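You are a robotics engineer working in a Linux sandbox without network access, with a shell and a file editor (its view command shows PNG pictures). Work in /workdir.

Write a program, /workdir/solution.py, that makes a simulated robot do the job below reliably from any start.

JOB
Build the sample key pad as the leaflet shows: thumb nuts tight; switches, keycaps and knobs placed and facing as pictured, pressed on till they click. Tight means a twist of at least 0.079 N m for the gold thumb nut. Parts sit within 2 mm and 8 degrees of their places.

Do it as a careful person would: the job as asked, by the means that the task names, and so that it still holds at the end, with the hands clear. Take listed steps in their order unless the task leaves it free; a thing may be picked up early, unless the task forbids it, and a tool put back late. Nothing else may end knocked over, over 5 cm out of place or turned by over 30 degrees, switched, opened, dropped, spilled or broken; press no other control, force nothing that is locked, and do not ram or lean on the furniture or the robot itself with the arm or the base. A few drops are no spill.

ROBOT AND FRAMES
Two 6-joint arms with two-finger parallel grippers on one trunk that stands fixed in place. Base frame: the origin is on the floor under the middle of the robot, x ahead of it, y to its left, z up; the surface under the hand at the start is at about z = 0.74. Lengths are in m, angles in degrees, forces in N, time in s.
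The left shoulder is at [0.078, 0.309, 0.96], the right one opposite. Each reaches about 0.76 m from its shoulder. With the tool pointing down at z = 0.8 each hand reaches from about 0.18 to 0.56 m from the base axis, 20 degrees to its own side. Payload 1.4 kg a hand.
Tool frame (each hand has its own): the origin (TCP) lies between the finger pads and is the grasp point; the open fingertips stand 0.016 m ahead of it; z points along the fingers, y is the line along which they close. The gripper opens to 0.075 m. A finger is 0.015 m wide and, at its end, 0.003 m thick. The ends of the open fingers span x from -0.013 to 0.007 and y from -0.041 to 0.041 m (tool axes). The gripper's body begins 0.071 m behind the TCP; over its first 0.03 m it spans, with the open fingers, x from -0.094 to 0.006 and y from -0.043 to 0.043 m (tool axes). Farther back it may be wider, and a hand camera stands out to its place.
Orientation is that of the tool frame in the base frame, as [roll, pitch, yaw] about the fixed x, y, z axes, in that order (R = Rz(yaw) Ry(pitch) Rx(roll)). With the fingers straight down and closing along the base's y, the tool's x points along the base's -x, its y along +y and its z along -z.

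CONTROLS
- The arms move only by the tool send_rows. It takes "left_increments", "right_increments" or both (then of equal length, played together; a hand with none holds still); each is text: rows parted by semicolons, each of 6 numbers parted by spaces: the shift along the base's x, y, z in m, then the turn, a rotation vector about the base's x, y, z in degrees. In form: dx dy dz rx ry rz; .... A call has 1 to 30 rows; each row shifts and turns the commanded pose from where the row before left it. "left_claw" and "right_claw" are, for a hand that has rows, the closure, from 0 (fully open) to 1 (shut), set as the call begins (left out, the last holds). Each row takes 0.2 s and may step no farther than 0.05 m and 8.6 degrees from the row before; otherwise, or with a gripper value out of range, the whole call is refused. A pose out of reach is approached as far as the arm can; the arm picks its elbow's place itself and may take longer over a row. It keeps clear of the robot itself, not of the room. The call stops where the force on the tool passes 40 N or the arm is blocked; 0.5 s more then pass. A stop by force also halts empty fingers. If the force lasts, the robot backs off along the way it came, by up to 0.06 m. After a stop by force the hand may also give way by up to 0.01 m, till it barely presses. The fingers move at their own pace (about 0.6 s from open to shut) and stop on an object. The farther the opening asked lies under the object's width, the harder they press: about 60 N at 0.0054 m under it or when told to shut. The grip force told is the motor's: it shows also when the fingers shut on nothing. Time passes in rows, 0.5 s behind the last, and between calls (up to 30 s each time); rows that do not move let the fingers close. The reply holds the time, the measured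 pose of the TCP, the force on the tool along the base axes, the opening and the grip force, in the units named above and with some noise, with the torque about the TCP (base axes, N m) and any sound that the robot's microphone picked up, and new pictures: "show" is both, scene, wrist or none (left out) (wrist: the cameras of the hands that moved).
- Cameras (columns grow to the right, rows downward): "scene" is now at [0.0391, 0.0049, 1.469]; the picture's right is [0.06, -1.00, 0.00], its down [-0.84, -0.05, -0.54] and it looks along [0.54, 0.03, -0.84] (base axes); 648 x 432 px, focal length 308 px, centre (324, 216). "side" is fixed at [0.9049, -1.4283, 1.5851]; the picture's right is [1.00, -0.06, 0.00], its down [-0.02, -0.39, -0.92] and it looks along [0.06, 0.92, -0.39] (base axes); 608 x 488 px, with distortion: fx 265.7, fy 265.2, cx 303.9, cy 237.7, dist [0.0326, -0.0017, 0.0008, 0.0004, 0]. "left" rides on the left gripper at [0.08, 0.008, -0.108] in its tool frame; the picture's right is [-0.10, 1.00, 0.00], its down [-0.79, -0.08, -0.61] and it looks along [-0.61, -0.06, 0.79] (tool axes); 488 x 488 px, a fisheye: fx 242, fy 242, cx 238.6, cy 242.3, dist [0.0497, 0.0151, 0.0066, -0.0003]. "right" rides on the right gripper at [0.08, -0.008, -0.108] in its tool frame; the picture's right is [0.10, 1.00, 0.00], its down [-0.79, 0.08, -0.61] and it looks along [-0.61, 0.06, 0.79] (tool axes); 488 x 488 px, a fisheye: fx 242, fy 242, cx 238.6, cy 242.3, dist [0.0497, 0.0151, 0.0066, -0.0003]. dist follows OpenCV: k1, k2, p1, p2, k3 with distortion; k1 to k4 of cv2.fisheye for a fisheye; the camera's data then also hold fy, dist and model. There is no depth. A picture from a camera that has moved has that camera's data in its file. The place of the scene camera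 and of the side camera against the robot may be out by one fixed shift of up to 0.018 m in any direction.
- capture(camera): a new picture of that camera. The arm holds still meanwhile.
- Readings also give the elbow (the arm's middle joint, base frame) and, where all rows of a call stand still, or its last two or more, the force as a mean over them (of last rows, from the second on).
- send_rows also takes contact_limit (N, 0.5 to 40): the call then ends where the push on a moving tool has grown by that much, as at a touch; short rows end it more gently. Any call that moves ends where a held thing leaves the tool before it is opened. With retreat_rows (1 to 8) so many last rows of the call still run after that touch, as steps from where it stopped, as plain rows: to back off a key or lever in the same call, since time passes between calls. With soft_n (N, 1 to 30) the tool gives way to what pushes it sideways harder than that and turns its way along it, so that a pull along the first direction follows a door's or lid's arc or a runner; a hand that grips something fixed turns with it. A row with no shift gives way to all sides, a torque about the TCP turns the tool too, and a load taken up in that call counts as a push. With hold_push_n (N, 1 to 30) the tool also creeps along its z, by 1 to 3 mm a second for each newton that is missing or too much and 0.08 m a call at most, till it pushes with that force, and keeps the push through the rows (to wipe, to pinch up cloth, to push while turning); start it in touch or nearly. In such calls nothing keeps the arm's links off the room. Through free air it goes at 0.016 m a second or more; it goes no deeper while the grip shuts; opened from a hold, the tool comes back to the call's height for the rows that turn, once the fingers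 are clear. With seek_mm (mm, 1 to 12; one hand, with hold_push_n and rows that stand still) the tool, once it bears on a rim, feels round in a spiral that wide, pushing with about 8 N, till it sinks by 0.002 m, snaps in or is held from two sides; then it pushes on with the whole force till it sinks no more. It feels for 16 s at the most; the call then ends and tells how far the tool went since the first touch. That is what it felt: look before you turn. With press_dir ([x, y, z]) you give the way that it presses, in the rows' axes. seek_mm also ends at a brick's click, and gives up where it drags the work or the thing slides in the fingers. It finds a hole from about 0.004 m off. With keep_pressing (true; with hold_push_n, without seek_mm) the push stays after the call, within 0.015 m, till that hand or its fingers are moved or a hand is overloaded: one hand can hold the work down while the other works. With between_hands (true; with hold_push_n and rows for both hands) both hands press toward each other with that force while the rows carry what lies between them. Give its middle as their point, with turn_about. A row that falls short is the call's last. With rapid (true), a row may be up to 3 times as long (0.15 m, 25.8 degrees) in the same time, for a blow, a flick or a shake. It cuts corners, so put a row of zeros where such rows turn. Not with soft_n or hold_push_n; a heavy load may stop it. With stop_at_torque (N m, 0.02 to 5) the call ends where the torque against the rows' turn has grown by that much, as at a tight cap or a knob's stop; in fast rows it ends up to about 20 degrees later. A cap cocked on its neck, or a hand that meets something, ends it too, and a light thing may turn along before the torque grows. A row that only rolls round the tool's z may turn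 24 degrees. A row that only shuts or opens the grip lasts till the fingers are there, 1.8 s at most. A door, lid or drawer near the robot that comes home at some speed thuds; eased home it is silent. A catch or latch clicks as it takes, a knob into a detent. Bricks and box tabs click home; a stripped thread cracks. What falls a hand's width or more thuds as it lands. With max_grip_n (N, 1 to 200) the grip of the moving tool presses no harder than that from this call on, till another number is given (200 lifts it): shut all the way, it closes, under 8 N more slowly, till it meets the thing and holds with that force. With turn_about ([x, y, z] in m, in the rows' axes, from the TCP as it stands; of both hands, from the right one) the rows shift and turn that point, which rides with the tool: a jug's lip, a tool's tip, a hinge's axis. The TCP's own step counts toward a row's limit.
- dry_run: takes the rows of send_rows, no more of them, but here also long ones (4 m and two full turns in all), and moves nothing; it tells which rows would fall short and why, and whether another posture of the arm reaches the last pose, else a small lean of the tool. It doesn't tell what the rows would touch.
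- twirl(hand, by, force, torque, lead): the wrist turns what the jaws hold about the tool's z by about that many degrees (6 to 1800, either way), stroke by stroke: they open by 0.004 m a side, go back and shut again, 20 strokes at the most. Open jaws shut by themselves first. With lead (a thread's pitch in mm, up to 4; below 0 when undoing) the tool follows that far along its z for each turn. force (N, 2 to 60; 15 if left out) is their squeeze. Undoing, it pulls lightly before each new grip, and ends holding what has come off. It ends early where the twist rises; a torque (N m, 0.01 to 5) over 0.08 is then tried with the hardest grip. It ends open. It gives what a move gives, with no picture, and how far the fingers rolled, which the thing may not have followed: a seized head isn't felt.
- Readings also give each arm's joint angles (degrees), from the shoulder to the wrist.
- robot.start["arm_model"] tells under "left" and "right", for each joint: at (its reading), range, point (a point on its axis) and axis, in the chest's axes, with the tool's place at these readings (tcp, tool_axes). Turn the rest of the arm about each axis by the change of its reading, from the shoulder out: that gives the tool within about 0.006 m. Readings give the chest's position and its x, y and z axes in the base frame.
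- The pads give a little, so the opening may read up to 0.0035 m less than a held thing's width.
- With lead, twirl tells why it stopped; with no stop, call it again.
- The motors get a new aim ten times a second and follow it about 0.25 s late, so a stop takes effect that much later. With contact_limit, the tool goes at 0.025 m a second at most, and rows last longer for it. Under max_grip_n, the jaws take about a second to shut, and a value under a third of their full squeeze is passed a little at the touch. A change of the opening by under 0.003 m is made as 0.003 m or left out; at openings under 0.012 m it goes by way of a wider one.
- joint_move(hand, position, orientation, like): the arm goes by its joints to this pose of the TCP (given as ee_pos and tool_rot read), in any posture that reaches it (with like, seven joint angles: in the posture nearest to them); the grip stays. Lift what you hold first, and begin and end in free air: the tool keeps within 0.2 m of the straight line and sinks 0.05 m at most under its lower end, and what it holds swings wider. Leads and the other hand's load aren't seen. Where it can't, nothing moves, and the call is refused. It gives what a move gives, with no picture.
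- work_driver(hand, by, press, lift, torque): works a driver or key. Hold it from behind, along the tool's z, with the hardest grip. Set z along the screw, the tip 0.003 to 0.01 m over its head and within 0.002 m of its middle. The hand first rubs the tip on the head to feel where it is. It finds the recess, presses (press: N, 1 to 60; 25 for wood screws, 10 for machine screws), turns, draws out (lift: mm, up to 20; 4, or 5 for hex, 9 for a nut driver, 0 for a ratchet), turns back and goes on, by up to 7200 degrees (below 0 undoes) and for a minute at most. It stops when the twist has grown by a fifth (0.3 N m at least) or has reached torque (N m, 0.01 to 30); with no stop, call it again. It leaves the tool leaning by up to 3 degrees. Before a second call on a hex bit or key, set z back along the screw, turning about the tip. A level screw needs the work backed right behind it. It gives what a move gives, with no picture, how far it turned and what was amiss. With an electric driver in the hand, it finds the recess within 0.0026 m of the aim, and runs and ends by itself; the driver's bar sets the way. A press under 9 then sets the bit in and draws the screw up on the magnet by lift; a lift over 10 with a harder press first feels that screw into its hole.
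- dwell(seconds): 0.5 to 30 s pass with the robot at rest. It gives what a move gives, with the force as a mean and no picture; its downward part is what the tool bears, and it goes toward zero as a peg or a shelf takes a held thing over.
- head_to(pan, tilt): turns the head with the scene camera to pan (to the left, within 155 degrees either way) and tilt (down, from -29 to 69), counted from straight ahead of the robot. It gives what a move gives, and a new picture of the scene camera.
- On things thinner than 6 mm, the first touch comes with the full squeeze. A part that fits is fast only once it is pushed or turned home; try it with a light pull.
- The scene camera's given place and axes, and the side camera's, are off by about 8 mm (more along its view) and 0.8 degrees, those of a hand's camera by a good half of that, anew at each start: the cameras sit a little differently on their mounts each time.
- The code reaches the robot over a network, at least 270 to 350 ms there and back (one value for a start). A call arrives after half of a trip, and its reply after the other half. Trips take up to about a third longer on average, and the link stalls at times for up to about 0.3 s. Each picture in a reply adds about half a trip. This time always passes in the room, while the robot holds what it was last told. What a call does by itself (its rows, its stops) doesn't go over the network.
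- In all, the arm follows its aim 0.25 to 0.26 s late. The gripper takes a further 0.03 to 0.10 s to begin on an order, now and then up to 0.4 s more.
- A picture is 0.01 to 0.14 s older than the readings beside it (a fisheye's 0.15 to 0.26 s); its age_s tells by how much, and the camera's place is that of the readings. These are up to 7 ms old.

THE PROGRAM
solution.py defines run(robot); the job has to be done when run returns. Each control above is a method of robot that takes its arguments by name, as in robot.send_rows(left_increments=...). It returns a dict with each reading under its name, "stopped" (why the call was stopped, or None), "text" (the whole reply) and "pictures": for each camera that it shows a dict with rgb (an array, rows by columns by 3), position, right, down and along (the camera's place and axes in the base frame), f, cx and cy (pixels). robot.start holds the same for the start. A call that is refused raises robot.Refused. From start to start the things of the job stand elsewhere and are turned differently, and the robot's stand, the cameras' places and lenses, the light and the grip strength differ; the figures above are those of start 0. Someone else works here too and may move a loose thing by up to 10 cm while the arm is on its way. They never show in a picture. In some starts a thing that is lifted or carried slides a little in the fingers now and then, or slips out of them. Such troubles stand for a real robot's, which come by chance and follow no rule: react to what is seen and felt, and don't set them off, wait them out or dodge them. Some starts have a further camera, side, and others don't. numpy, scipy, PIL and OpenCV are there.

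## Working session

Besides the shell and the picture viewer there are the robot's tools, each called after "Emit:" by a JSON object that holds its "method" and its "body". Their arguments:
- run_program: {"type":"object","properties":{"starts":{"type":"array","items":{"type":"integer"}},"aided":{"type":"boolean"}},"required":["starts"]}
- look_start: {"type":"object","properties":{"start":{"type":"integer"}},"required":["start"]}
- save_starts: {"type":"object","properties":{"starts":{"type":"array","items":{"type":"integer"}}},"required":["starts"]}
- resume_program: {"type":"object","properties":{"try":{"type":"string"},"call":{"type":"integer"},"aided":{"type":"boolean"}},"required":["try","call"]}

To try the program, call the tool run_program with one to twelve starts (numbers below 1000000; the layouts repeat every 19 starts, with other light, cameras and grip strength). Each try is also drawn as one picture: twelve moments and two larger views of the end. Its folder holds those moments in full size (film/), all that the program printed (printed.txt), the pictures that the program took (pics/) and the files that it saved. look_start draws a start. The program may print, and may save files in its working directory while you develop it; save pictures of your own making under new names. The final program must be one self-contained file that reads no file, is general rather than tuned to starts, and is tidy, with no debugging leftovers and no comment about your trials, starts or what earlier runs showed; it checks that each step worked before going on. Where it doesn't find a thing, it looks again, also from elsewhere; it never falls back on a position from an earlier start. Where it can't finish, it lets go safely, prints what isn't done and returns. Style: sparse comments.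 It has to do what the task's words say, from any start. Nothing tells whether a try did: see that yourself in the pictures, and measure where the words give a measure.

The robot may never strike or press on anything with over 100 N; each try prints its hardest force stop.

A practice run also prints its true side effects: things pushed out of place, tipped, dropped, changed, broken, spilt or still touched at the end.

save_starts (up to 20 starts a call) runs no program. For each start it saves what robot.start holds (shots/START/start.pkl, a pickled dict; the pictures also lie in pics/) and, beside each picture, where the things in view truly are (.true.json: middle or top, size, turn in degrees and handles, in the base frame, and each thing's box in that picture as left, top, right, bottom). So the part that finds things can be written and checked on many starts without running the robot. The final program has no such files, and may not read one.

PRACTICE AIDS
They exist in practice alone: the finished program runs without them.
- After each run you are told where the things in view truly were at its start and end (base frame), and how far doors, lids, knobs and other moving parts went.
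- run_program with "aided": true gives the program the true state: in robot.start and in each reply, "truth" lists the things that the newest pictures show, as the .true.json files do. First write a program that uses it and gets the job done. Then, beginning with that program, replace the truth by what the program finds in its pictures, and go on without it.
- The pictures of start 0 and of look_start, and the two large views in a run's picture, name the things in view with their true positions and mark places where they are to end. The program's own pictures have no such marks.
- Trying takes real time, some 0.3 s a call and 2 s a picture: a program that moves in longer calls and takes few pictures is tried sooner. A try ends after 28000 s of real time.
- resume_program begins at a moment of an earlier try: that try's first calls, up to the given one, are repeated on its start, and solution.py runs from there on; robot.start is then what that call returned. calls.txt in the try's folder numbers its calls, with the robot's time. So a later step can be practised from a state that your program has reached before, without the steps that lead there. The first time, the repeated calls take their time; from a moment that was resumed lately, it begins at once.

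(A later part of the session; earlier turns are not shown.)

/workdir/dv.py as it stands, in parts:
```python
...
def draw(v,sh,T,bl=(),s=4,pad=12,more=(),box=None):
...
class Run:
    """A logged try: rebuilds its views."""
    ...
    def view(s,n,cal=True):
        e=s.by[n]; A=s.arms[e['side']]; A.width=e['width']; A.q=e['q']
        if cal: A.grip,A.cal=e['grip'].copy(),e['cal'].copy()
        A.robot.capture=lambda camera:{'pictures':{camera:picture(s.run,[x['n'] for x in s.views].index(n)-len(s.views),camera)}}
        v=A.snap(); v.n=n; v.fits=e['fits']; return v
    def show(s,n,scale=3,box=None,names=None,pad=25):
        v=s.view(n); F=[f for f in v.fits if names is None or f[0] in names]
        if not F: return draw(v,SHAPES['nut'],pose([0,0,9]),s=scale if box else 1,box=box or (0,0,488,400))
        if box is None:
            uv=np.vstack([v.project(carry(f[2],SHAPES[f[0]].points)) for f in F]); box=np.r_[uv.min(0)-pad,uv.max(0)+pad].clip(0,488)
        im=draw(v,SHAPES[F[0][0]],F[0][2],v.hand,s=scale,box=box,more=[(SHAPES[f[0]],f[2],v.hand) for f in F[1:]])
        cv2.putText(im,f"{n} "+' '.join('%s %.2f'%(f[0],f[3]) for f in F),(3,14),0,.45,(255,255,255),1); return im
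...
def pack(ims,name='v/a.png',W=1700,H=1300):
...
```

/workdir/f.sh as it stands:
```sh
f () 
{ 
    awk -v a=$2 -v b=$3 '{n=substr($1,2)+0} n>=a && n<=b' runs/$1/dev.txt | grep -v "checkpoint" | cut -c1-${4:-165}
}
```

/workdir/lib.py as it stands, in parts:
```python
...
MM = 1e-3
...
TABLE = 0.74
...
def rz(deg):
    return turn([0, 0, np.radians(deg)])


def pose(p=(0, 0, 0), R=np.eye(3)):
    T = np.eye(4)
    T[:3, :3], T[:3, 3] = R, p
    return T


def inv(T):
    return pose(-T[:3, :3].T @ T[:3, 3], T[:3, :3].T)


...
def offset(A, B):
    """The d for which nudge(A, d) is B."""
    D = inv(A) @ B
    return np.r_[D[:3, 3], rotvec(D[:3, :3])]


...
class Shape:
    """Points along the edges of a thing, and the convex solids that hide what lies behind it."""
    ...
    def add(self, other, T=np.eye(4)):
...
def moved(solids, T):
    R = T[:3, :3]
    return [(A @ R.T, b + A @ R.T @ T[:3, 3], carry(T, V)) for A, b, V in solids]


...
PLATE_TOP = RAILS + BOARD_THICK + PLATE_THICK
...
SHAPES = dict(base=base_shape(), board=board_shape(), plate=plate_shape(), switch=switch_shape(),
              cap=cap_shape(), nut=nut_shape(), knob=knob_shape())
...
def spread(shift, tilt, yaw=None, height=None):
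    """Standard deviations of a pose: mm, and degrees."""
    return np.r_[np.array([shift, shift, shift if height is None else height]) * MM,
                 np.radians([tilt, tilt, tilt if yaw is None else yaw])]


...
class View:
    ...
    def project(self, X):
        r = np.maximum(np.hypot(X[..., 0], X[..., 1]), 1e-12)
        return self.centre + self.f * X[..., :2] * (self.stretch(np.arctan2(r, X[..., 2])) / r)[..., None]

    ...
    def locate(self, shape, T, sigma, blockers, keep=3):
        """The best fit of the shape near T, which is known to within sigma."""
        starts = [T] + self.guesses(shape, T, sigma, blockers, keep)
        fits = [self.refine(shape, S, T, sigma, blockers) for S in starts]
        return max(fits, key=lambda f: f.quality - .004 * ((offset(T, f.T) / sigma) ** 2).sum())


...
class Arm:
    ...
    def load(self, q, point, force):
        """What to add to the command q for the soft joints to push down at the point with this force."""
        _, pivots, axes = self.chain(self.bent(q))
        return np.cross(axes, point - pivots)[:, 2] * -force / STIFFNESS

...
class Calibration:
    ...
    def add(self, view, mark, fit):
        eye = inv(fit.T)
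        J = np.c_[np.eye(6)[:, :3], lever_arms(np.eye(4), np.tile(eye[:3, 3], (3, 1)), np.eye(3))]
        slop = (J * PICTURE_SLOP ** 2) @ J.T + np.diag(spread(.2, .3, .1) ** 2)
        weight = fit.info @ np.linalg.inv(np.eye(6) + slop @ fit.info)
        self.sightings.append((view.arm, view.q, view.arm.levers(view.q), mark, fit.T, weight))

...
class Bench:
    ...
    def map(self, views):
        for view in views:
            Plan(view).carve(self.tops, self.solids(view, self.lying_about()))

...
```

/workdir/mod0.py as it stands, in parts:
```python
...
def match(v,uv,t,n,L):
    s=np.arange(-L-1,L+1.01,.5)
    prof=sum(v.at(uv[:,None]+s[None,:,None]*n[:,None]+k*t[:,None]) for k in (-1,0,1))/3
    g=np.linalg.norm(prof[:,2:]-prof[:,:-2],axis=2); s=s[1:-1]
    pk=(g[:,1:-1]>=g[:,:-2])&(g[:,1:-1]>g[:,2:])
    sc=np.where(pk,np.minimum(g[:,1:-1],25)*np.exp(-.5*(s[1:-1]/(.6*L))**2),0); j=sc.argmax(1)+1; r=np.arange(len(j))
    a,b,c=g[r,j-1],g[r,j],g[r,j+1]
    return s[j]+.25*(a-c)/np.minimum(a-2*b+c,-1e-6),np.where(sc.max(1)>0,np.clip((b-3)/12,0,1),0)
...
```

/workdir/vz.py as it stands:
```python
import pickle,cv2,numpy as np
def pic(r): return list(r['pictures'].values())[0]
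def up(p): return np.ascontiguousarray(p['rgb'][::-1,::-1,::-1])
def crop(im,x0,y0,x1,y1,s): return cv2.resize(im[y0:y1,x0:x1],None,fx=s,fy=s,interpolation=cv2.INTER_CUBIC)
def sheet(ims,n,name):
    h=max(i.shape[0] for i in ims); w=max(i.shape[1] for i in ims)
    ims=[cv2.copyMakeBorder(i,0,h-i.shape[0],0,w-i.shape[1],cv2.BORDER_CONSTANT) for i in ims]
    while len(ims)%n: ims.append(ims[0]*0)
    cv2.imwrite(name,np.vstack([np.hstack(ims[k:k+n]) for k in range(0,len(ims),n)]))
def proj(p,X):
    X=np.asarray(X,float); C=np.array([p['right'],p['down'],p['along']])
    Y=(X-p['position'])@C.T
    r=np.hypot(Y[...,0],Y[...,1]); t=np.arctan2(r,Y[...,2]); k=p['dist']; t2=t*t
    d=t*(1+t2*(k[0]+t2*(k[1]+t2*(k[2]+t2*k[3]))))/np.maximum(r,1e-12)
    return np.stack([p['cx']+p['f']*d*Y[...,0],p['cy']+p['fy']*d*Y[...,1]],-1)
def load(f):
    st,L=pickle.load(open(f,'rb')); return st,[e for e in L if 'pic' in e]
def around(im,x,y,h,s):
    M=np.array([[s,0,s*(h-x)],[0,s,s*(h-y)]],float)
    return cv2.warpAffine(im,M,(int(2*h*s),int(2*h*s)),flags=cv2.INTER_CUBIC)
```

```bash
cd /workdir; grep -h "heard" runs/04[3-9]_*/dev.txt | sed 's/.*heard/heard/' | sort | uniq -c; . ./f.sh; python3 pk.py 049_start97 318 345 | cut -c1-120; echo;  python3 pk.py 049_start112 538 560 | cut -c1-120; grep -l "pop" runs/04[3-9]_*/dev.txt
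```

```text
      5 heard: pop
    252 heard: snap
      1 heard: snap, snap
321  sight vis 18.8 layer [0.3 0. -0.3] part [0. -1.2 18.8 0.1 0.3 1.8]  
322  peck aim [4. 0. 0.] ld [3.5 -0.5 -0.1] h -1.0 Fz 5.9  TRUE 0 3 4 yaw 89 tilt 1
323  sight T vis 3.9 layer [0. 0.1 -0. ] part [3.4 -1.1 4. -1.1 0.2 -0.7]  
324  peck aim [0.1 0.1 0. ] ld [0.3 0. 0.1] h -3.4 Fz 4.4  TRUE -1 0 1 yaw 90 tilt 1
325  press 10 Fz 11.6 moved [-0.6 -0. -1.3]  TRUE -1 0 1 yaw 90 tilt 1
326  >> send_rows heard: snap  
326  press 18 Fz 18.7 moved [0.3 -0.8 -1.6]  TRUE -1 0 0 yaw 90 tilt 0
333  >> send_rows heard: snap  
333  press 18 Fz 19.2 moved [-1.3 -0.1 -3.2]  TRUE -1 0 0 yaw 90 tilt 0
335 === STEP switch blue -19.9  

543  sight vis 13.8 layer [-0.5 -0.2 0.1] part [1.8 2.8 13.8 -0.3 0.6 1.2]  
544  peck aim [1.8 5. 0. ] ld [2.3 4.3 0.1] h -1.1 Fz 5.6  TRUE 3 5 4 yaw 180 tilt 1
545  sight T vis 2.9 layer [-0.6 -0.2 -0.2] part [3.3 4.7 3.3 0. -0.5 0.6]  
546  peck aim [0.1 0.2 0. ] ld [0.9 0.3 -0.1] h -1.6 Fz 7.2  TRUE -1 -0 2 yaw 179 tilt 1
547  sight T vis 1.4 layer [-0.6 -0.2 0.1] part [0.4 0.2 1.8 0.4 -0.3 -0.3]  
548  press 10 Fz 10.6 moved [-0.6 -0.2 -1.7]  TRUE -1 -0 2 yaw 179 tilt 1
549  >> send_rows heard: snap, snap  
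549  press 18 Fz 20.0 moved [-0.6 0.3 -3.5]  TRUE -1 -0 0 yaw 179 tilt 1
552 === STEP cap grey -0.8499999999999943  
runs/046_start84/dev.txt
runs/049_start105/dev.txt
runs/049_start112/dev.txt
runs/049_start97/dev.txt
```

```bash
cd /workdir; . ./f.sh; f 049_start97 325 334 150| grep -v "held q\|  pad"; f 049_start112 545 551 150 | grep -v "held q\|  pad"; a=$(grep pop runs/046_start84/dev.txt | head -1| sed 's/\[//;s/ .*//'); f 046_start84 $((a-4)) $((a+8)) 150 | grep -v "held q\|  pad"; python3 - <<'E'
import pickle,numpy as np
np.set_printoptions(precision=2,suppress=True,linewidth=150)
for run,a,b in (('049_start97',325,330),):
    S=pickle.load(open(f'/workdir/runs/{run}/sent.pkl','rb'))
    for n,side,c,q,F in S:
        if a<=n<=b: print(n,np.degrees(c-q),F)
    L=pickle.load(open(f'/workdir/runs/{run}/log.pkl','rb'))[1]
    for e in L:
        if a<=e[0]<=b: print(e[0],e[1],{k:v for k,v in e[2].items()}, e[3].get('left_ee_pos'), e[3].get('right_ee_pos'))
E
```

```text
[325 730s]   press 10 Fz 11.6 moved [-0.6 -0.  -1.3]
[326 732s]    >> send_rows heard: snap
[326 732s]   press 18 Fz 18.7 moved [ 0.3 -0.8 -1.6]
[327 734s]    >> send_rows heard: pop
[333 744s]    >> send_rows heard: snap
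[333 744s]   press 18 Fz 19.2 moved [-1.3 -0.1 -3.2]
[545 1142s]   sight T vis 2.9 layer [-0.6 -0.2 -0.2] part [ 3.3  4.7  3.3  0.  -0.5  0.6]
[546 1146s]    >> send_rows heard: pop
[546 1146s]   peck aim [0.1 0.2 0. ] landed [ 0.9  0.3 -0.1] over rim -1.6 Fz 7.2
[547 1146s]   sight T vis 1.4 layer [-0.6 -0.2  0.1] part [ 0.4  0.2  1.8  0.4 -0.3 -0.3]
[548 1149s]   press 10 Fz 10.6 moved [-0.6 -0.2 -1.7]
[549 1151s]    >> send_rows heard: snap, snap
[549 1151s]   press 18 Fz 20.0 moved [-0.6  0.3 -3.5]
[285 617s]   sight T layer [-0.6 -0.  -0.2] part [ 2.9 -6.9  4.8 -0.4 -0.6 -0. ]
[286 621s]   peck aim [-0.3  0.4  0. ] landed [ 0.3  0.5 -0.2] over rim -2.6 Fz 4.6
[287 623s]   press 10 Fz 10.1 moved [-1.5 -0.5 -1.6]
[288 625s]    >> send_rows heard: snap
[288 625s]   press 18 Fz 19.6 moved [-1.5 -1.1 -2.2]
[289 626s]    >> send_rows heard: pop
[295 636s]    >> send_rows heard: snap
[295 636s]   press 18 Fz 18.7 moved [-1.3 -0.4 -3.9]
[296 638s]   checked red switch True [([0.327, -0.06, 0.766], 177.0, 0)] [([0.33, -0.002, 0.755], 88.0, 0)]
[296 638s] === STEP switch brown -38.95
[296 638s] plan brown switch tilt 0 left at [410. 341. 761.] swing 16 tilt 0 clash 0 direct
325 [ 0.01  3.46  1.66 -1.93 -1.24  0.  ] [-0.2   1.   11.6   0.03  0.01  0.01]
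326 [ 0.14  5.79  2.78 -3.58 -2.46  0.09] [ 1.    2.   18.7  -0.01  0.2   0.  ]
327 [ 0.1   0.33  0.23 -0.41 -0.13 -0.  ] [-0.6  -1.3   0.2   0.03 -0.02  0.03]
328 [-0.02  0.   -0.02  0.13 -0.09 -0.02] [-0.6   0.4  -0.1   0.    0.01 -0.01]
329 [ 0.02 -1.09 -0.11 -0.15 -0.    0.02] [-0.6  -0.7   0.1   0.    0.01  0.  ]
330 [ 0.12  0.8   0.19  0.29 -0.29  0.22] [-0.6  -0.4  -0.3   0.   -0.02  0.  ]
325 send_rows {'right_increments': '-0.0021 -0.0017 -0.0051 -0.2300 0.6300 0.0600;-0.0023 -0.0018 -0.0051 -0.2200 0.6400 0.0500;-0.0022 -0.0018 -0.0050 -0.2200 0.6300 0.0500;-0.0023 -0.0018 -0.0050 -0.2200 0.6400 0.0500;-0.0000 -0.0000 0.0000 0.0000 -0.0000 -0.0000;-0.0000 -0.0000 0.0000 0.0000 -0.0000 -0.0000'} [0.2705, 0.4232, 0.9684] [0.3185, 0.0505, 0.777]
326 send_rows {'right_increments': '-0.0022 -0.0015 -0.0057 -0.2100 0.5500 -0.0200;-0.0021 -0.0015 -0.0057 -0.2100 0.5500 -0.0100;-0.0023 -0.0016 -0.0057 -0.2100 0.5500 -0.0300;-0.0023 -0.0017 -0.0056 -0.2100 0.5500 -0.0200;0.0000 0.0000 -0.0000 -0.0000 -0.0000 0.0000;0.0000 0.0000 -0.0000 -0.0000 -0.0000 0.0000'} [0.2705, 0.4232, 0.9684] [0.3188, 0.0497, 0.7754]
327 send_rows {'right_increments': '0.0065 0.0052 0.0158 0.8500 -1.4700 0.0400;0.0051 0.0038 0.0132 0.6900 -1.2100 0.0200;0.0038 0.0027 0.0105 0.5400 -0.9400 0.0100;0.0026 0.0018 0.0075 0.3800 -0.6700 0.0000;0.0015 0.0011 0.0045 0.2300 -0.4000 -0.0000;0.0005 0.0003 0.0015 0.0800 -0.1300 -0.0000'} [0.2705, 0.4232, 0.9684] [0.3201, 0.0496, 0.7789]
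328 send_rows {'max_grip_n': 200, 'right_claw': 0.6346666666666667, 'right_increments': '0.0013 -0.0001 0.0035 0.0500 -0.2000 -0.1000;-0.0000 -0.0000 0.0000 0.0000 0.0000 -0.0000'} [0.2705, 0.4232, 0.9683] [0.3204, 0.0499, 0.7788]
329 send_rows {'right_increments': '0.0020 0.0028 0.0120 0.6900 -0.5700 0.0000;-0.0001 -0.0001 0.0065 -0.0000 -0.0000 0.0000;-0.0001 -0.0001 0.0066 -0.0000 -0.0000 0.0000;-0.0000 -0.0001 0.0065 -0.0000 -0.0000 0.0000;-0.0000 -0.0000 -0.0000 -0.0000 -0.0000 0.0000'} [0.2705, 0.4232, 0.9683] [0.3197, 0.0485, 0.8022]
330 send_rows {'right_increments': '-0.0063 -0.0014 -0.0166 -1.0900 1.3900 0.1200;-0.0000 -0.0000 -0.0000 0.0000 0.0000 0.0000'} [0.2705, 0.4232, 0.9684] [0.3197, 0.0535, 0.8003]
```

```bash
cd /workdir; cat > a1.py <<'E'
from dv import *
import sys
sys.modules['__main__'].__dict__.update({k:v for k,v in globals().items()})
R=Run('049_start102')
ims=[]
for n in (230,255,166):
    n=min(R.by,key=lambda k:abs(k-n))
    v=R.view(n); ims.append(R.show(n,1.3,(0,0,488,488)))
pack(ims,W=2000)
E
python3 a1.py; grep -h "  pad" runs/049_*/dev.txt | sed "s/.*pad ('q //; s/'.*//; s/.*pad None/None/" | cut -c1-4 | sort | uniq -c | tr '\n' ' '
```

```text
      1 0.42       2 0.43       1 0.44       2 0.45      10 0.46       6 0.47       7 0.48       8 0.49      14 0.50      13 0.51      19 0.52      22 0.53      26 0.54      38 0.55      66 0.56      53 0.57      61 0.58      41 0.59      42 0.60      28 0.61      27 0.62      23 0.63      10 0.64       9 0.65      10 0.66      19 0.67      11 0.68       9 0.69       6 0.70      14 0.71       7 0.72       5 0.73       7 0.74       5 0.75       5 0.76       7 0.77       1 0.78       1 0.79       2 0.80       1 0.81       1 0.84      37 None 
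```

View /workdir/v/a.png

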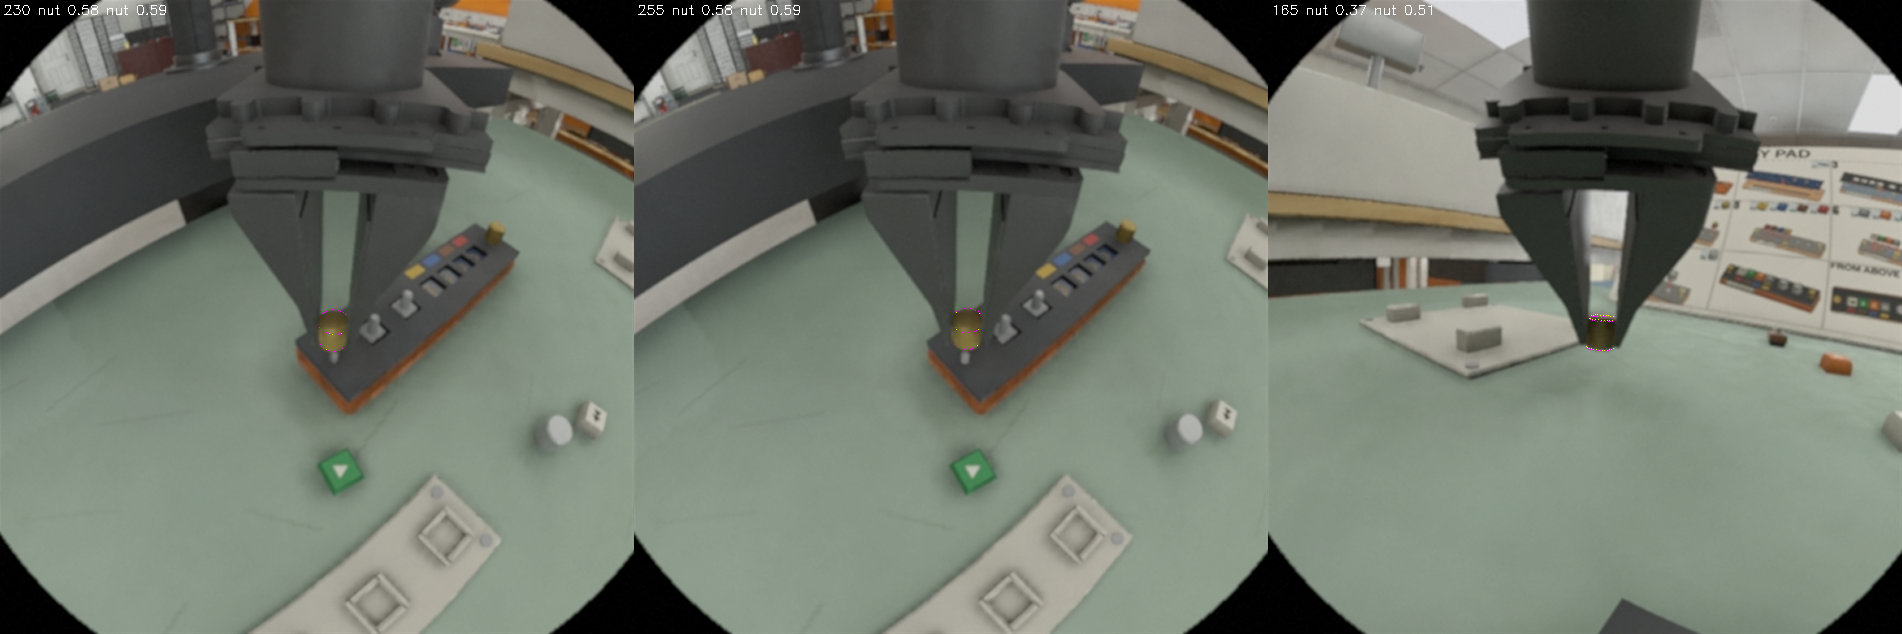

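```bash
cd /workdir; cat src/c_view.py; grep -c "pad None" runs/049_*/dev.txt
```

```text
# ---------------------------------------------------------------- pictures

GAMMA = 1.5


def spread(shift, tilt, yaw=None, height=None):
    """Standard deviations of a pose: mm, and degrees."""
    return np.r_[np.array([shift, shift, shift if height is None else height]) * MM,
                 np.radians([tilt, tilt, tilt if yaw is None else yaw])]


class Fit:
    def __init__(self, T, info=np.zeros((6, 6)), quality=0., count=0):
        self.T, self.info, self.quality, self.count = T, info, quality, count


@lru_cache(2)
def softened(view):
    return cv2.GaussianBlur((view.rgb * np.float32(view.gain / 130)) ** GAMMA, (0, 0), .6)


@lru_cache(2)
def slopes(view, blur):
    g = cv2.GaussianBlur(view.rgb * np.float32(view.gain), (0, 0), blur) * (blur / 8)
    return cv2.Sobel(g, cv2.CV_32F, 1, 0), cv2.Sobel(g, cv2.CV_32F, 0, 1)


@lru_cache(2)
def smoothed(view):
    return cv2.GaussianBlur(np.float32(view.rgb), (0, 0), .6) + 4


class View:
    """A picture of a hand camera. Poses here are in the camera's frame."""

    def __init__(self, picture):
        self.rgb = picture['rgb']
        self.f = np.array([picture['f'], picture.get('fy', picture['f'])])
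        self.centre = np.array([picture['cx'], picture['cy']])
        self.dist = np.asarray(picture.get('dist', np.zeros(4)))
        axes = np.array([picture[k] for k in ('right', 'down', 'along')]).T
        self.told = pose(picture['position'], Rotation.from_matrix(axes).as_matrix())
        self.size = np.array(self.rgb.shape[1::-1])
        self.gain = 130 / max(np.median(self.rgb[20:200, 120:370, 1]), 30)

    @property
    def eye(self):
        return self.arm.camera(self.q)

    def stretch(self, t):
        k, t2 = self.dist, t * t
        return t * (1 + t2 * (k[0] + t2 * (k[1] + t2 * (k[2] + t2 * k[3]))))

    def project(self, X):
        r = np.maximum(np.hypot(X[..., 0], X[..., 1]), 1e-12)
        return self.centre + self.f * X[..., :2] * (self.stretch(np.arctan2(r, X[..., 2])) / r)[..., None]

    def rays(self, uv):
        p = (np.asarray(uv, float) - self.centre) / self.f
        angles = np.linspace(0, 1.4, 500)
        t = np.interp(np.linalg.norm(p, axis=-1), self.stretch(angles), angles)[..., None]
        return np.concatenate([unit(p) * np.sin(t), np.cos(t)], -1)

    def inside(self, uv, margin=4):
        return ((uv > margin) & (uv < self.size - 1 - margin)).all(-1) & \
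            (np.linalg.norm((uv - self.centre) / self.f, axis=-1) < 1.12)

    def sample(self, image, uv, how=cv2.INTER_LINEAR):
        uv = uv.astype(np.float32)
        return cv2.remap(image, uv[..., 0], uv[..., 1], how, borderMode=cv2.BORDER_REPLICATE)

    def visible(self, shape, T, blockers):
        eye = unit(inv(T)[:3, 3] - shape.points)
        a, b = (eye * shape.face1).sum(1), (eye * shape.face2).sum(1)
        i = np.flatnonzero(np.where(shape.smooth, a * b < 0, np.maximum(a, b) > .08))
        i = i[self.inside(self.project(carry(T, shape.points[i])))]
        i = i[~hidden(blockers, carry(T, shape.points[i]), .7 * MM)]
        return i[~hidden(moved(shape.solids, T), carry(T, shape.points[i]), -.1 * MM)]

    def outline(self, shape, T, i):
        """Pixels, edge normals and the pixels' derivatives by the pose."""
        P = shape.points[i]
        moves = [shape.along[i]] + [np.broadcast_to(e, P.shape) for e in np.eye(3)] + \
            [np.cross(e, P) for e in np.eye(3)]
        uv = self.project(carry(T, P))
        d = (self.project(carry(T, P + 1e-5 * np.array(moves))) - uv) / 1e-5
        return uv, unit(d[0])[:, ::-1] * [-1, 1], d[1:].transpose(1, 2, 0)

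    def nearest_edges(self, uv, normal, reach):
        steps = np.arange(-reach - 1, reach + 1.01, .5)
        line = uv[:, None] + steps[:, None] * normal[:, None]
        side = (normal[:, ::-1] * [-1, 1])[:, None]
        profile = sum(self.sample(softened(self), line + k * side, cv2.INTER_CUBIC) for k in (-1, 0, 1)) / 3
        slope = np.linalg.norm(profile[:, 2:] - profile[:, :-2], axis=2)
        strength = slope[:, 1:-1] * 130 / GAMMA / (profile[:, 2:-2].max(2).clip(0) + .1) ** (1 - 1 / GAMMA)
        peak = (slope[:, 1:-1] >= slope[:, :-2]) & (slope[:, 1:-1] > slope[:, 2:])
        score = peak * np.minimum(strength, 25) * np.exp(-.5 * (steps[2:-2] / (.6 * reach)) ** 2)
        row, j = np.arange(len(uv)), score.argmax(1)
        a, b, c = (slope[row, j + k] for k in range(3))
        weight = peak[row, j] * np.clip((strength[row, j] - 3) / 10, 0, 1)
        return steps[j + 2] + (.25 * (a - c) / np.minimum(a - 2 * b + c, -1e-9)).clip(-.3, .3), weight

    def refine(self, shape, T, prior, sigma, blockers, reaches=(3, 2, 1.5, 1.5)):
        stiff = np.diag(1 / sigma ** 2)
        for k, reach in enumerate(reaches):
            if k % 2 == 0:
                i = self.visible(shape, T, blockers)
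            if len(i) < 12:
                return Fit(T)
            uv, normal, J = self.outline(shape, T, i)
            J = np.einsum('na,nak->nk', normal, J)
            gap, sure = self.nearest_edges(uv, normal, reach)
            d, off = np.zeros(6), offset(prior, T)
            for _ in range(4):
                w = sure / (1 + ((gap - J @ d) / (.3 * reach)) ** 2) ** 2 / .4 ** 2
                info = (J.T * w) @ J
                d = np.linalg.solve(info + stiff, (J.T * w) @ gap - stiff @ off)
            T = nudge(T, d)
        hits = sure * np.exp(-.5 * ((gap - J @ d) / .5) ** 2)
        return Fit(T, info, float(hits.mean()), len(i))

    def guesses(self, shape, T, sigma, blockers, keep):
        """The poses about T whose edges best fall on the picture's."""
        i = self.visible(shape, T, blockers)
        if len(i) < 12:
            return []
        rng = np.random.default_rng(0)
        uv, normal, J = self.outline(shape, T, rng.permutation(i)[:120])
        normal = normal.astype(np.float32)
        J = (J * sigma).astype(np.float32)
        swing = np.sqrt((J ** 2).sum(1).mean(0))
        best = np.zeros((1, 6))
        for blur, jitter in ((2., np.ones(6) * 1.2), (2., 2.5 / swing), (1., 1.2 / swing), (1., .7 / swing)):
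            jitter = np.minimum(jitter, 1.2 if len(best) == 1 else .6)
            count = 1200 if len(best) == 1 else 20
            d = np.vstack([best, np.repeat(best, count, 0) + rng.normal(size=(len(best) * count, 6)) * jitter])
            at = uv + (J.reshape(-1, 6) @ d.T.astype(np.float32)).T.reshape(len(d), -1, 2)
            gx, gy = (self.sample(g, at, cv2.INTER_NEAREST) for g in slopes(self, blur))
            across = gx * normal[:, :1] + gy * normal[:, 1:]
            score = np.sqrt(np.einsum('abc,abc->ab', across, across)).clip(0, 12).mean(1)
            best = d[np.argsort(-score + .03 * (d ** 2).sum(1))[:30]]
        apart = []
        for d in best:
            if all(np.linalg.norm((d - e) * swing) > 1.5 for e in apart):
                apart.append(d)
        return [nudge(T, d * sigma) for d in apart[:keep]]

    def locate(self, shape, T, sigma, blockers, keep=3):
        """The best fit of the shape near T, which is known to within sigma."""
        starts = [T] + self.guesses(shape, T, sigma, blockers, keep)
        fits = [self.refine(shape, S, T, sigma, blockers) for S in starts]
        return max(fits, key=lambda f: f.quality - .004 * ((offset(T, f.T) / sigma) ** 2).sum())
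runs/049_start100/dev.txt:0
runs/049_start102/dev.txt:34
runs/049_start103/dev.txt:0
runs/049_start105/dev.txt:2
runs/049_start107/dev.txt:0
runs/049_start110/dev.txt:0
runs/049_start112/dev.txt:0
runs/049_start113/dev.txt:0
runs/049_start95/dev.txt:0
runs/049_start96/dev.txt:0
runs/049_start97/dev.txt:0
runs/049_start98/dev.txt:1
```

```bash
cd /workdir; cat > a2.py <<'E'
from dv import *
import glob,re
def sharp(rgb):
    g=np.float32(rgb).mean(2)
    a,b=(np.hypot(cv2.Sobel(s,cv2.CV_32F,1,0),cv2.Sobel(s,cv2.CV_32F,0,1))[100:420,100:390] for s in (cv2.GaussianBlur(g,(0,0),x) for x in (.6,2.)))
    top=b>np.percentile(b,98.5)
    ratio=np.percentile((a/np.maximum(b,1e-3))[top],80)
    noise=np.median(np.abs(g-cv2.GaussianBlur(g,(0,0),1.5))[60:200,120:370])/.6745
    return ratio,noise,np.median(g[20:200,120:370])
rows=[]
for d in sorted(glob.glob('runs/04[69]_*')):
    run=d[5:]; R=Run(run); side={e['n']:e['side'] for e in R.views}; Q={'left':[],'right':[]}
    for l in open(d+'/dev.txt'):
        m=re.match(r"\[(\d+) .*  pad (\('q (\S+)'|None)",l)
        if m: Q[side[int(m.group(1))]].append(float(m.group(3) or .4))
    for s in Q:
        ns=[n for n in side if side[n]==s][:12:2]
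        S=np.median([sharp(R.view(n).rgb) for n in ns],0)
        if Q[s]: rows.append((S[0],S[1],S[2],np.median(Q[s]),min(Q[s]),len(Q[s]),run[3:],s))
for r in sorted(rows): print('%.2f n%.1f b%3d  q %.2f min %.2f (%d) %s %s'%r)
E
export OMP_NUM_THREADS=1 OPENBLAS_NUM_THREADS=1; python3 a2.py
```

```text
1.68 n0.8 b129  q 0.56 min 0.44 (23) _start103 left
1.75 n1.0 b125  q 0.67 min 0.59 (11) _start94 left
1.75 n1.0 b101  q 0.60 min 0.49 (13) _start89 left
1.75 n0.8 b151  q 0.40 min 0.40 (36) _start102 right
1.76 n1.0 b121  q 0.50 min 0.40 (29) _start89 right
1.78 n2.0 b102  q 0.52 min 0.40 (23) _start80 right
1.78 n1.6 b137  q 0.53 min 0.46 (53) _start107 right
1.80 n2.0 b142  q 0.47 min 0.43 (7) _start90 right
1.86 n0.9 b139  q 0.62 min 0.52 (19) _start84 left
1.87 n0.9 b134  q 0.51 min 0.46 (12) _start113 left
1.90 n1.9 b133  q 0.59 min 0.45 (48) _start90 left
1.90 n1.6 b110  q 0.67 min 0.47 (18) _start110 left
1.91 n1.0 b122  q 0.57 min 0.40 (74) _start105 left
1.93 n0.8 b129  q 0.54 min 0.48 (15) _start105 right
1.95 n1.5 b116  q 0.53 min 0.48 (11) _start95 left
1.98 n1.8 b145  q 0.57 min 0.53 (37) _start110 right
2.01 n2.2 b120  q 0.62 min 0.50 (49) _start80 left
2.01 n1.5 b136  q 0.58 min 0.52 (41) _start95 right
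2.01 n2.2 b144  q 0.56 min 0.47 (21) _start82 left
2.01 n0.8 b129  q 0.67 min 0.52 (15) _start107 left
2.01 n1.2 b153  q 0.59 min 0.40 (32) _start87 left
2.03 n0.7 b126  q 0.57 min 0.47 (51) _start100 right
2.03 n1.1 b120  q 0.57 min 0.54 (4) _start103 right
2.03 n1.4 b118  q 0.58 min 0.51 (33) _start96 left
2.03 n0.8 b135  q 0.61 min 0.45 (11) _start91 right
2.04 n1.1 b142  q 0.59 min 0.47 (46) _start98 left
2.05 n1.8 b112  q 0.64 min 0.63 (6) _start91 left
2.05 n2.5 b119  q 0.56 min 0.40 (26) _start86 left
2.07 n1.2 b129  q 0.61 min 0.56 (20) _start97 right
2.08 n0.9 b128  q 0.57 min 0.51 (28) _start97 left
2.08 n2.4 b167  q 0.57 min 0.40 (18) _start98 right
2.10 n2.3 b133  q 0.58 min 0.58 (6) _start84 right
2.10 n1.0 b128  q 0.54 min 0.45 (17) _start86 right
2.10 n2.3 b179  q 0.59 min 0.54 (23) _start82 right
2.10 n2.2 b122  q 0.57 min 0.40 (72) _start92 left
2.11 n1.5 b130  q 0.75 min 0.73 (9) _start79 left
2.13 n1.4 b148  q 0.56 min 0.49 (18) _start87 right
2.21 n1.0 b139  q 0.58 min 0.56 (5) _start79 right
2.25 n1.0 b157  q 0.61 min 0.59 (9) _start102 left
2.26 n1.2 b128  q 0.56 min 0.50 (16) _start112 right
2.26 n0.9 b116  q 0.69 min 0.59 (34) _start113 right
2.28 n1.8 b116  q 0.58 min 0.50 (52) _start112 left
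2.28 n1.2 b142  q 0.62 min 0.56 (21) _start96 right
2.29 n2.2 b123  q 0.60 min 0.57 (12) _start92 right
2.30 n2.1 b132  q 0.61 min 0.40 (44) _start85 left
2.30 n1.3 b155  q 0.61 min 0.55 (17) _start85 right
2.31 n1.9 b114  q 0.55 min 0.52 (10) _start100 left
```

```bash
cd /workdir; cat > a3.py <<'E'
from dv import *
import lib
R=Run('049_start102')
sh=Shape().add(SHAPES['pad']).add(SHAPES['nut'],pose([-85*MM,0,PLATE_TOP*MM]))
ims=[]
for n in (230,255):
  for a in (0,.7,1.5):
    v=R.view(n)
    g=np.float32(v.rgb); v.rgb=(g+a*(g-cv2.GaussianBlur(g,(0,0),1.))).clip(0,255)
    T=inv(v.eye)@pose([.327,-.014,TABLE],rz(-91))
    bl=v.hand+moved(SHAPES['nut'].solids,v.fits[0][2])
    sg=spread(3,.3,1.5,1.5); sg[3]/=6
    f=v.locate(sh,T,sg,bl)
    g2=v.locate(sh,T,spread(4,2,2,4),bl)
    print(n,a,'%.2f'%f.quality,f.count,(offset(T,f.T)*[1e3,1e3,1e3,57,57,57]).round(1),'free %.2f'%g2.quality,(offset(T,g2.T)*[1e3,1e3,1e3,57,57,57]).round(1))
    if n==230 and a!=.7: ims.append(draw(v,sh,f.T,bl,s=4))
pack(ims)
E
python3 a3.py
```

```text
230 0 0.41 919 [-2.4 -1.2 -0.3 -0.  -0.2  2.4] free 0.42 [-2.5 -1.5 -0.4 -0.9 -0.2  2.4]
230 0.7 0.47 919 [-2.5 -1.2 -0.3 -0.  -0.2  2.4] free 0.48 [-2.5 -1.6 -0.4 -1.1 -0.2  2.5]
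230 1.5 0.51 921 [-2.5 -1.2 -0.4 -0.  -0.2  2.4] free 0.52 [-2.6 -1.7 -0.5 -1.2 -0.2  2.5]
255 0 0.39 888 [-2.7 -1.1 -0.7 -0.  -0.   2.3] free 0.41 [-2.4 -1.8 -0.5 -2.5 -0.1  2.7]
255 0.7 0.44 890 [-2.6 -1.1 -0.7 -0.  -0.   2.3] free 0.46 [-2.4 -1.8 -0.5 -2.4 -0.1  2.7]
255 1.5 0.48 890 [-2.6 -1.1 -0.7 -0.  -0.   2.4] free 0.51 [-2.4 -1.8 -0.6 -2.2  0.1  2.6]
```

```bash
cd /workdir; . ./f.sh; f 049_start103 361 520 190 | grep -v "held q\|  pad"; grep -h "bearings" runs/049_start103/dev.txt runs/046_start84/dev.txt | cut -c1-200; f 046_start84 347 420 190 | head -20; f 049_start110 395 450 170 | grep -v "held q\|  pad"
```

```text
[361 832s] === STEP switch yellow -0.8499999999999943
[361 832s]   SEARCH yellow switch
[395 908s]   found yellow switch [ 0.38 -0.05  0.75] tilt 138 [([0.384, -0.055, 0.747], -89.0, 145)]
[395 908s] plan yellow switch tilt 138 right at [374. -46. 758.] swing -36 tilt 30 clash 0 via right at [476. -33. 757.] swing 87 tilt 32
[398 921s]   confirm yellow switch True pics 1 q 0.67 moved [-2.5 -0.8  1.9  0.5  4.3 -0.1]
[400 925s]     try q 0.00 arm [0.9 1.1 0.5] fit [ 0. -0.  0.]
[402 929s] plan yellow switch tilt 143 right at [366. -46. 756.] swing -37 tilt 49 clash 4 via right at [477. -35. 761.] swing 87 tilt 18
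[407 933s]   confirm yellow switch False pics 4 q 0.40 moved [0. 0. 0. 0. 0. 0.]
[407 933s]   SEARCH yellow switch
[511 1109s]   STUCK cannot find the yellow switch
[511 1109s] === STEP switch yellow -0.8499999999999943
[511 1109s]   SEARCH yellow switch
[44 83s] bearings left [ 0.09 -1.58  2.19  2.32  1.44  4.91] missing ['white cap', 'yellow switch'] sightings 56 misfit [ 5.7  15.48]
[138 285s] bearings right [ 0.79 -0.42  1.3  -1.5  -3.1  -0.83] missing ['yellow switch'] sightings 96 misfit [ 5.11 23.33]
[43 76s] bearings left [ 0.04 -1.41  1.96  2.47  1.53  4.42] missing ['white cap', 'yellow switch'] sightings 60 misfit [ 4.23 12.87]
[128 231s] bearings right [ 0.85 -0.3   1.28 -1.59 -3.21 -1.19] missing [] sightings 101 misfit [ 4.09 18.71]
[347 739s]   checked blue switch True [([0.329, -0.022, 0.766], 178.0, 0)] [([0.33, -0.002, 0.755], 88.0, 0)]
[347 739s] === STEP switch yellow -0.8499999999999943
[347 739s]   ERROR Traceback (most recent call last):
[347 739s] === STEP switch yellow -0.8499999999999943
[347 739s]   ERROR Traceback (most recent call last):
[347 739s] === STEP switch yellow -0.8499999999999943
[347 739s]   ERROR Traceback (most recent call last):
[347 739s] === STEP switch yellow -0.8499999999999943
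[347 739s]   ERROR Traceback (most recent call last):
[347 739s] === STEP switch yellow -0.8499999999999943
[347 739s]   ERROR Traceback (most recent call last):
[347 739s] === STEP switch yellow -0.8499999999999943
[347 739s]   ERROR Traceback (most recent call last):
[347 739s] === STEP switch yellow -0.8499999999999943
[347 739s]   ERROR Traceback (most recent call last):
[347 739s] === STEP switch yellow -0.8499999999999943
[347 739s]   ERROR Traceback (most recent call last):
[347 739s] STOPPED ('switch', 'yellow', -0.8499999999999943)
[350 743s] FINAL [('key pad base', [0.33, -0.002, 0.755], 88.0, 0), ('key pad board', [0.33, -0.002, 0.766], 87.0, 0), ('switch plate', [0.33, -0.003, 0.76], 87.0, 0), ('gold thumb nut', [0.
[351 749s] END
[397 835s] === STEP switch blue -19.9
[397 835s]   SEARCH blue switch
[438 898s]   found blue switch [ 0.46 -0.17  0.75] tilt 75 [([0.466, -0.158, 0.748], -19.0, 75)]
[438 898s] plan blue switch tilt 75 right at [ 460. -171.  758.] swing -38 tilt 15 clash 14 via right at [ 474. -168.  757.] swing -17 tilt 48
[440 903s]   confirm blue switch True pics 1 q 0.70 moved [-0.5  2.1 -1.8 -0.6  0.1  1.1]
[442 906s]     try q 0.43 arm [ 2.4 -0.   0.6] fit [ 1.1 -0.4 -3.2]
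[442 906s]   grip miss [ 2.2 -0.6  0.5] q 0.43 floor -0.7 tip -0.5
[445 909s]   grip True w 14.4 off [-2.2 -0.  -0.6  0.4 -0.4  0.6]
```

```bash
cd /workdir; cat > a4.py <<'E'
from dv import *
import sys
R=Run(sys.argv[1]); ims=[]
for n in map(int,sys.argv[2:]):
    v=R.view(n); f=v.fits[-1]
    c=v.project(f[2][:3,3]); box=np.r_[c-55,c+55]
    im=draw(v,SHAPES[f[0]],f[2],v.hand,s=4,box=box); cv2.putText(im,'%d %.2f %d'%(n,f[3],f[4]),(3,14),0,.5,(255,255,255),1); ims.append(im)
pack(ims,W=1800)
E
python3 a4.py 049_start103 398 400 404 407
```

```text
(no output)
```

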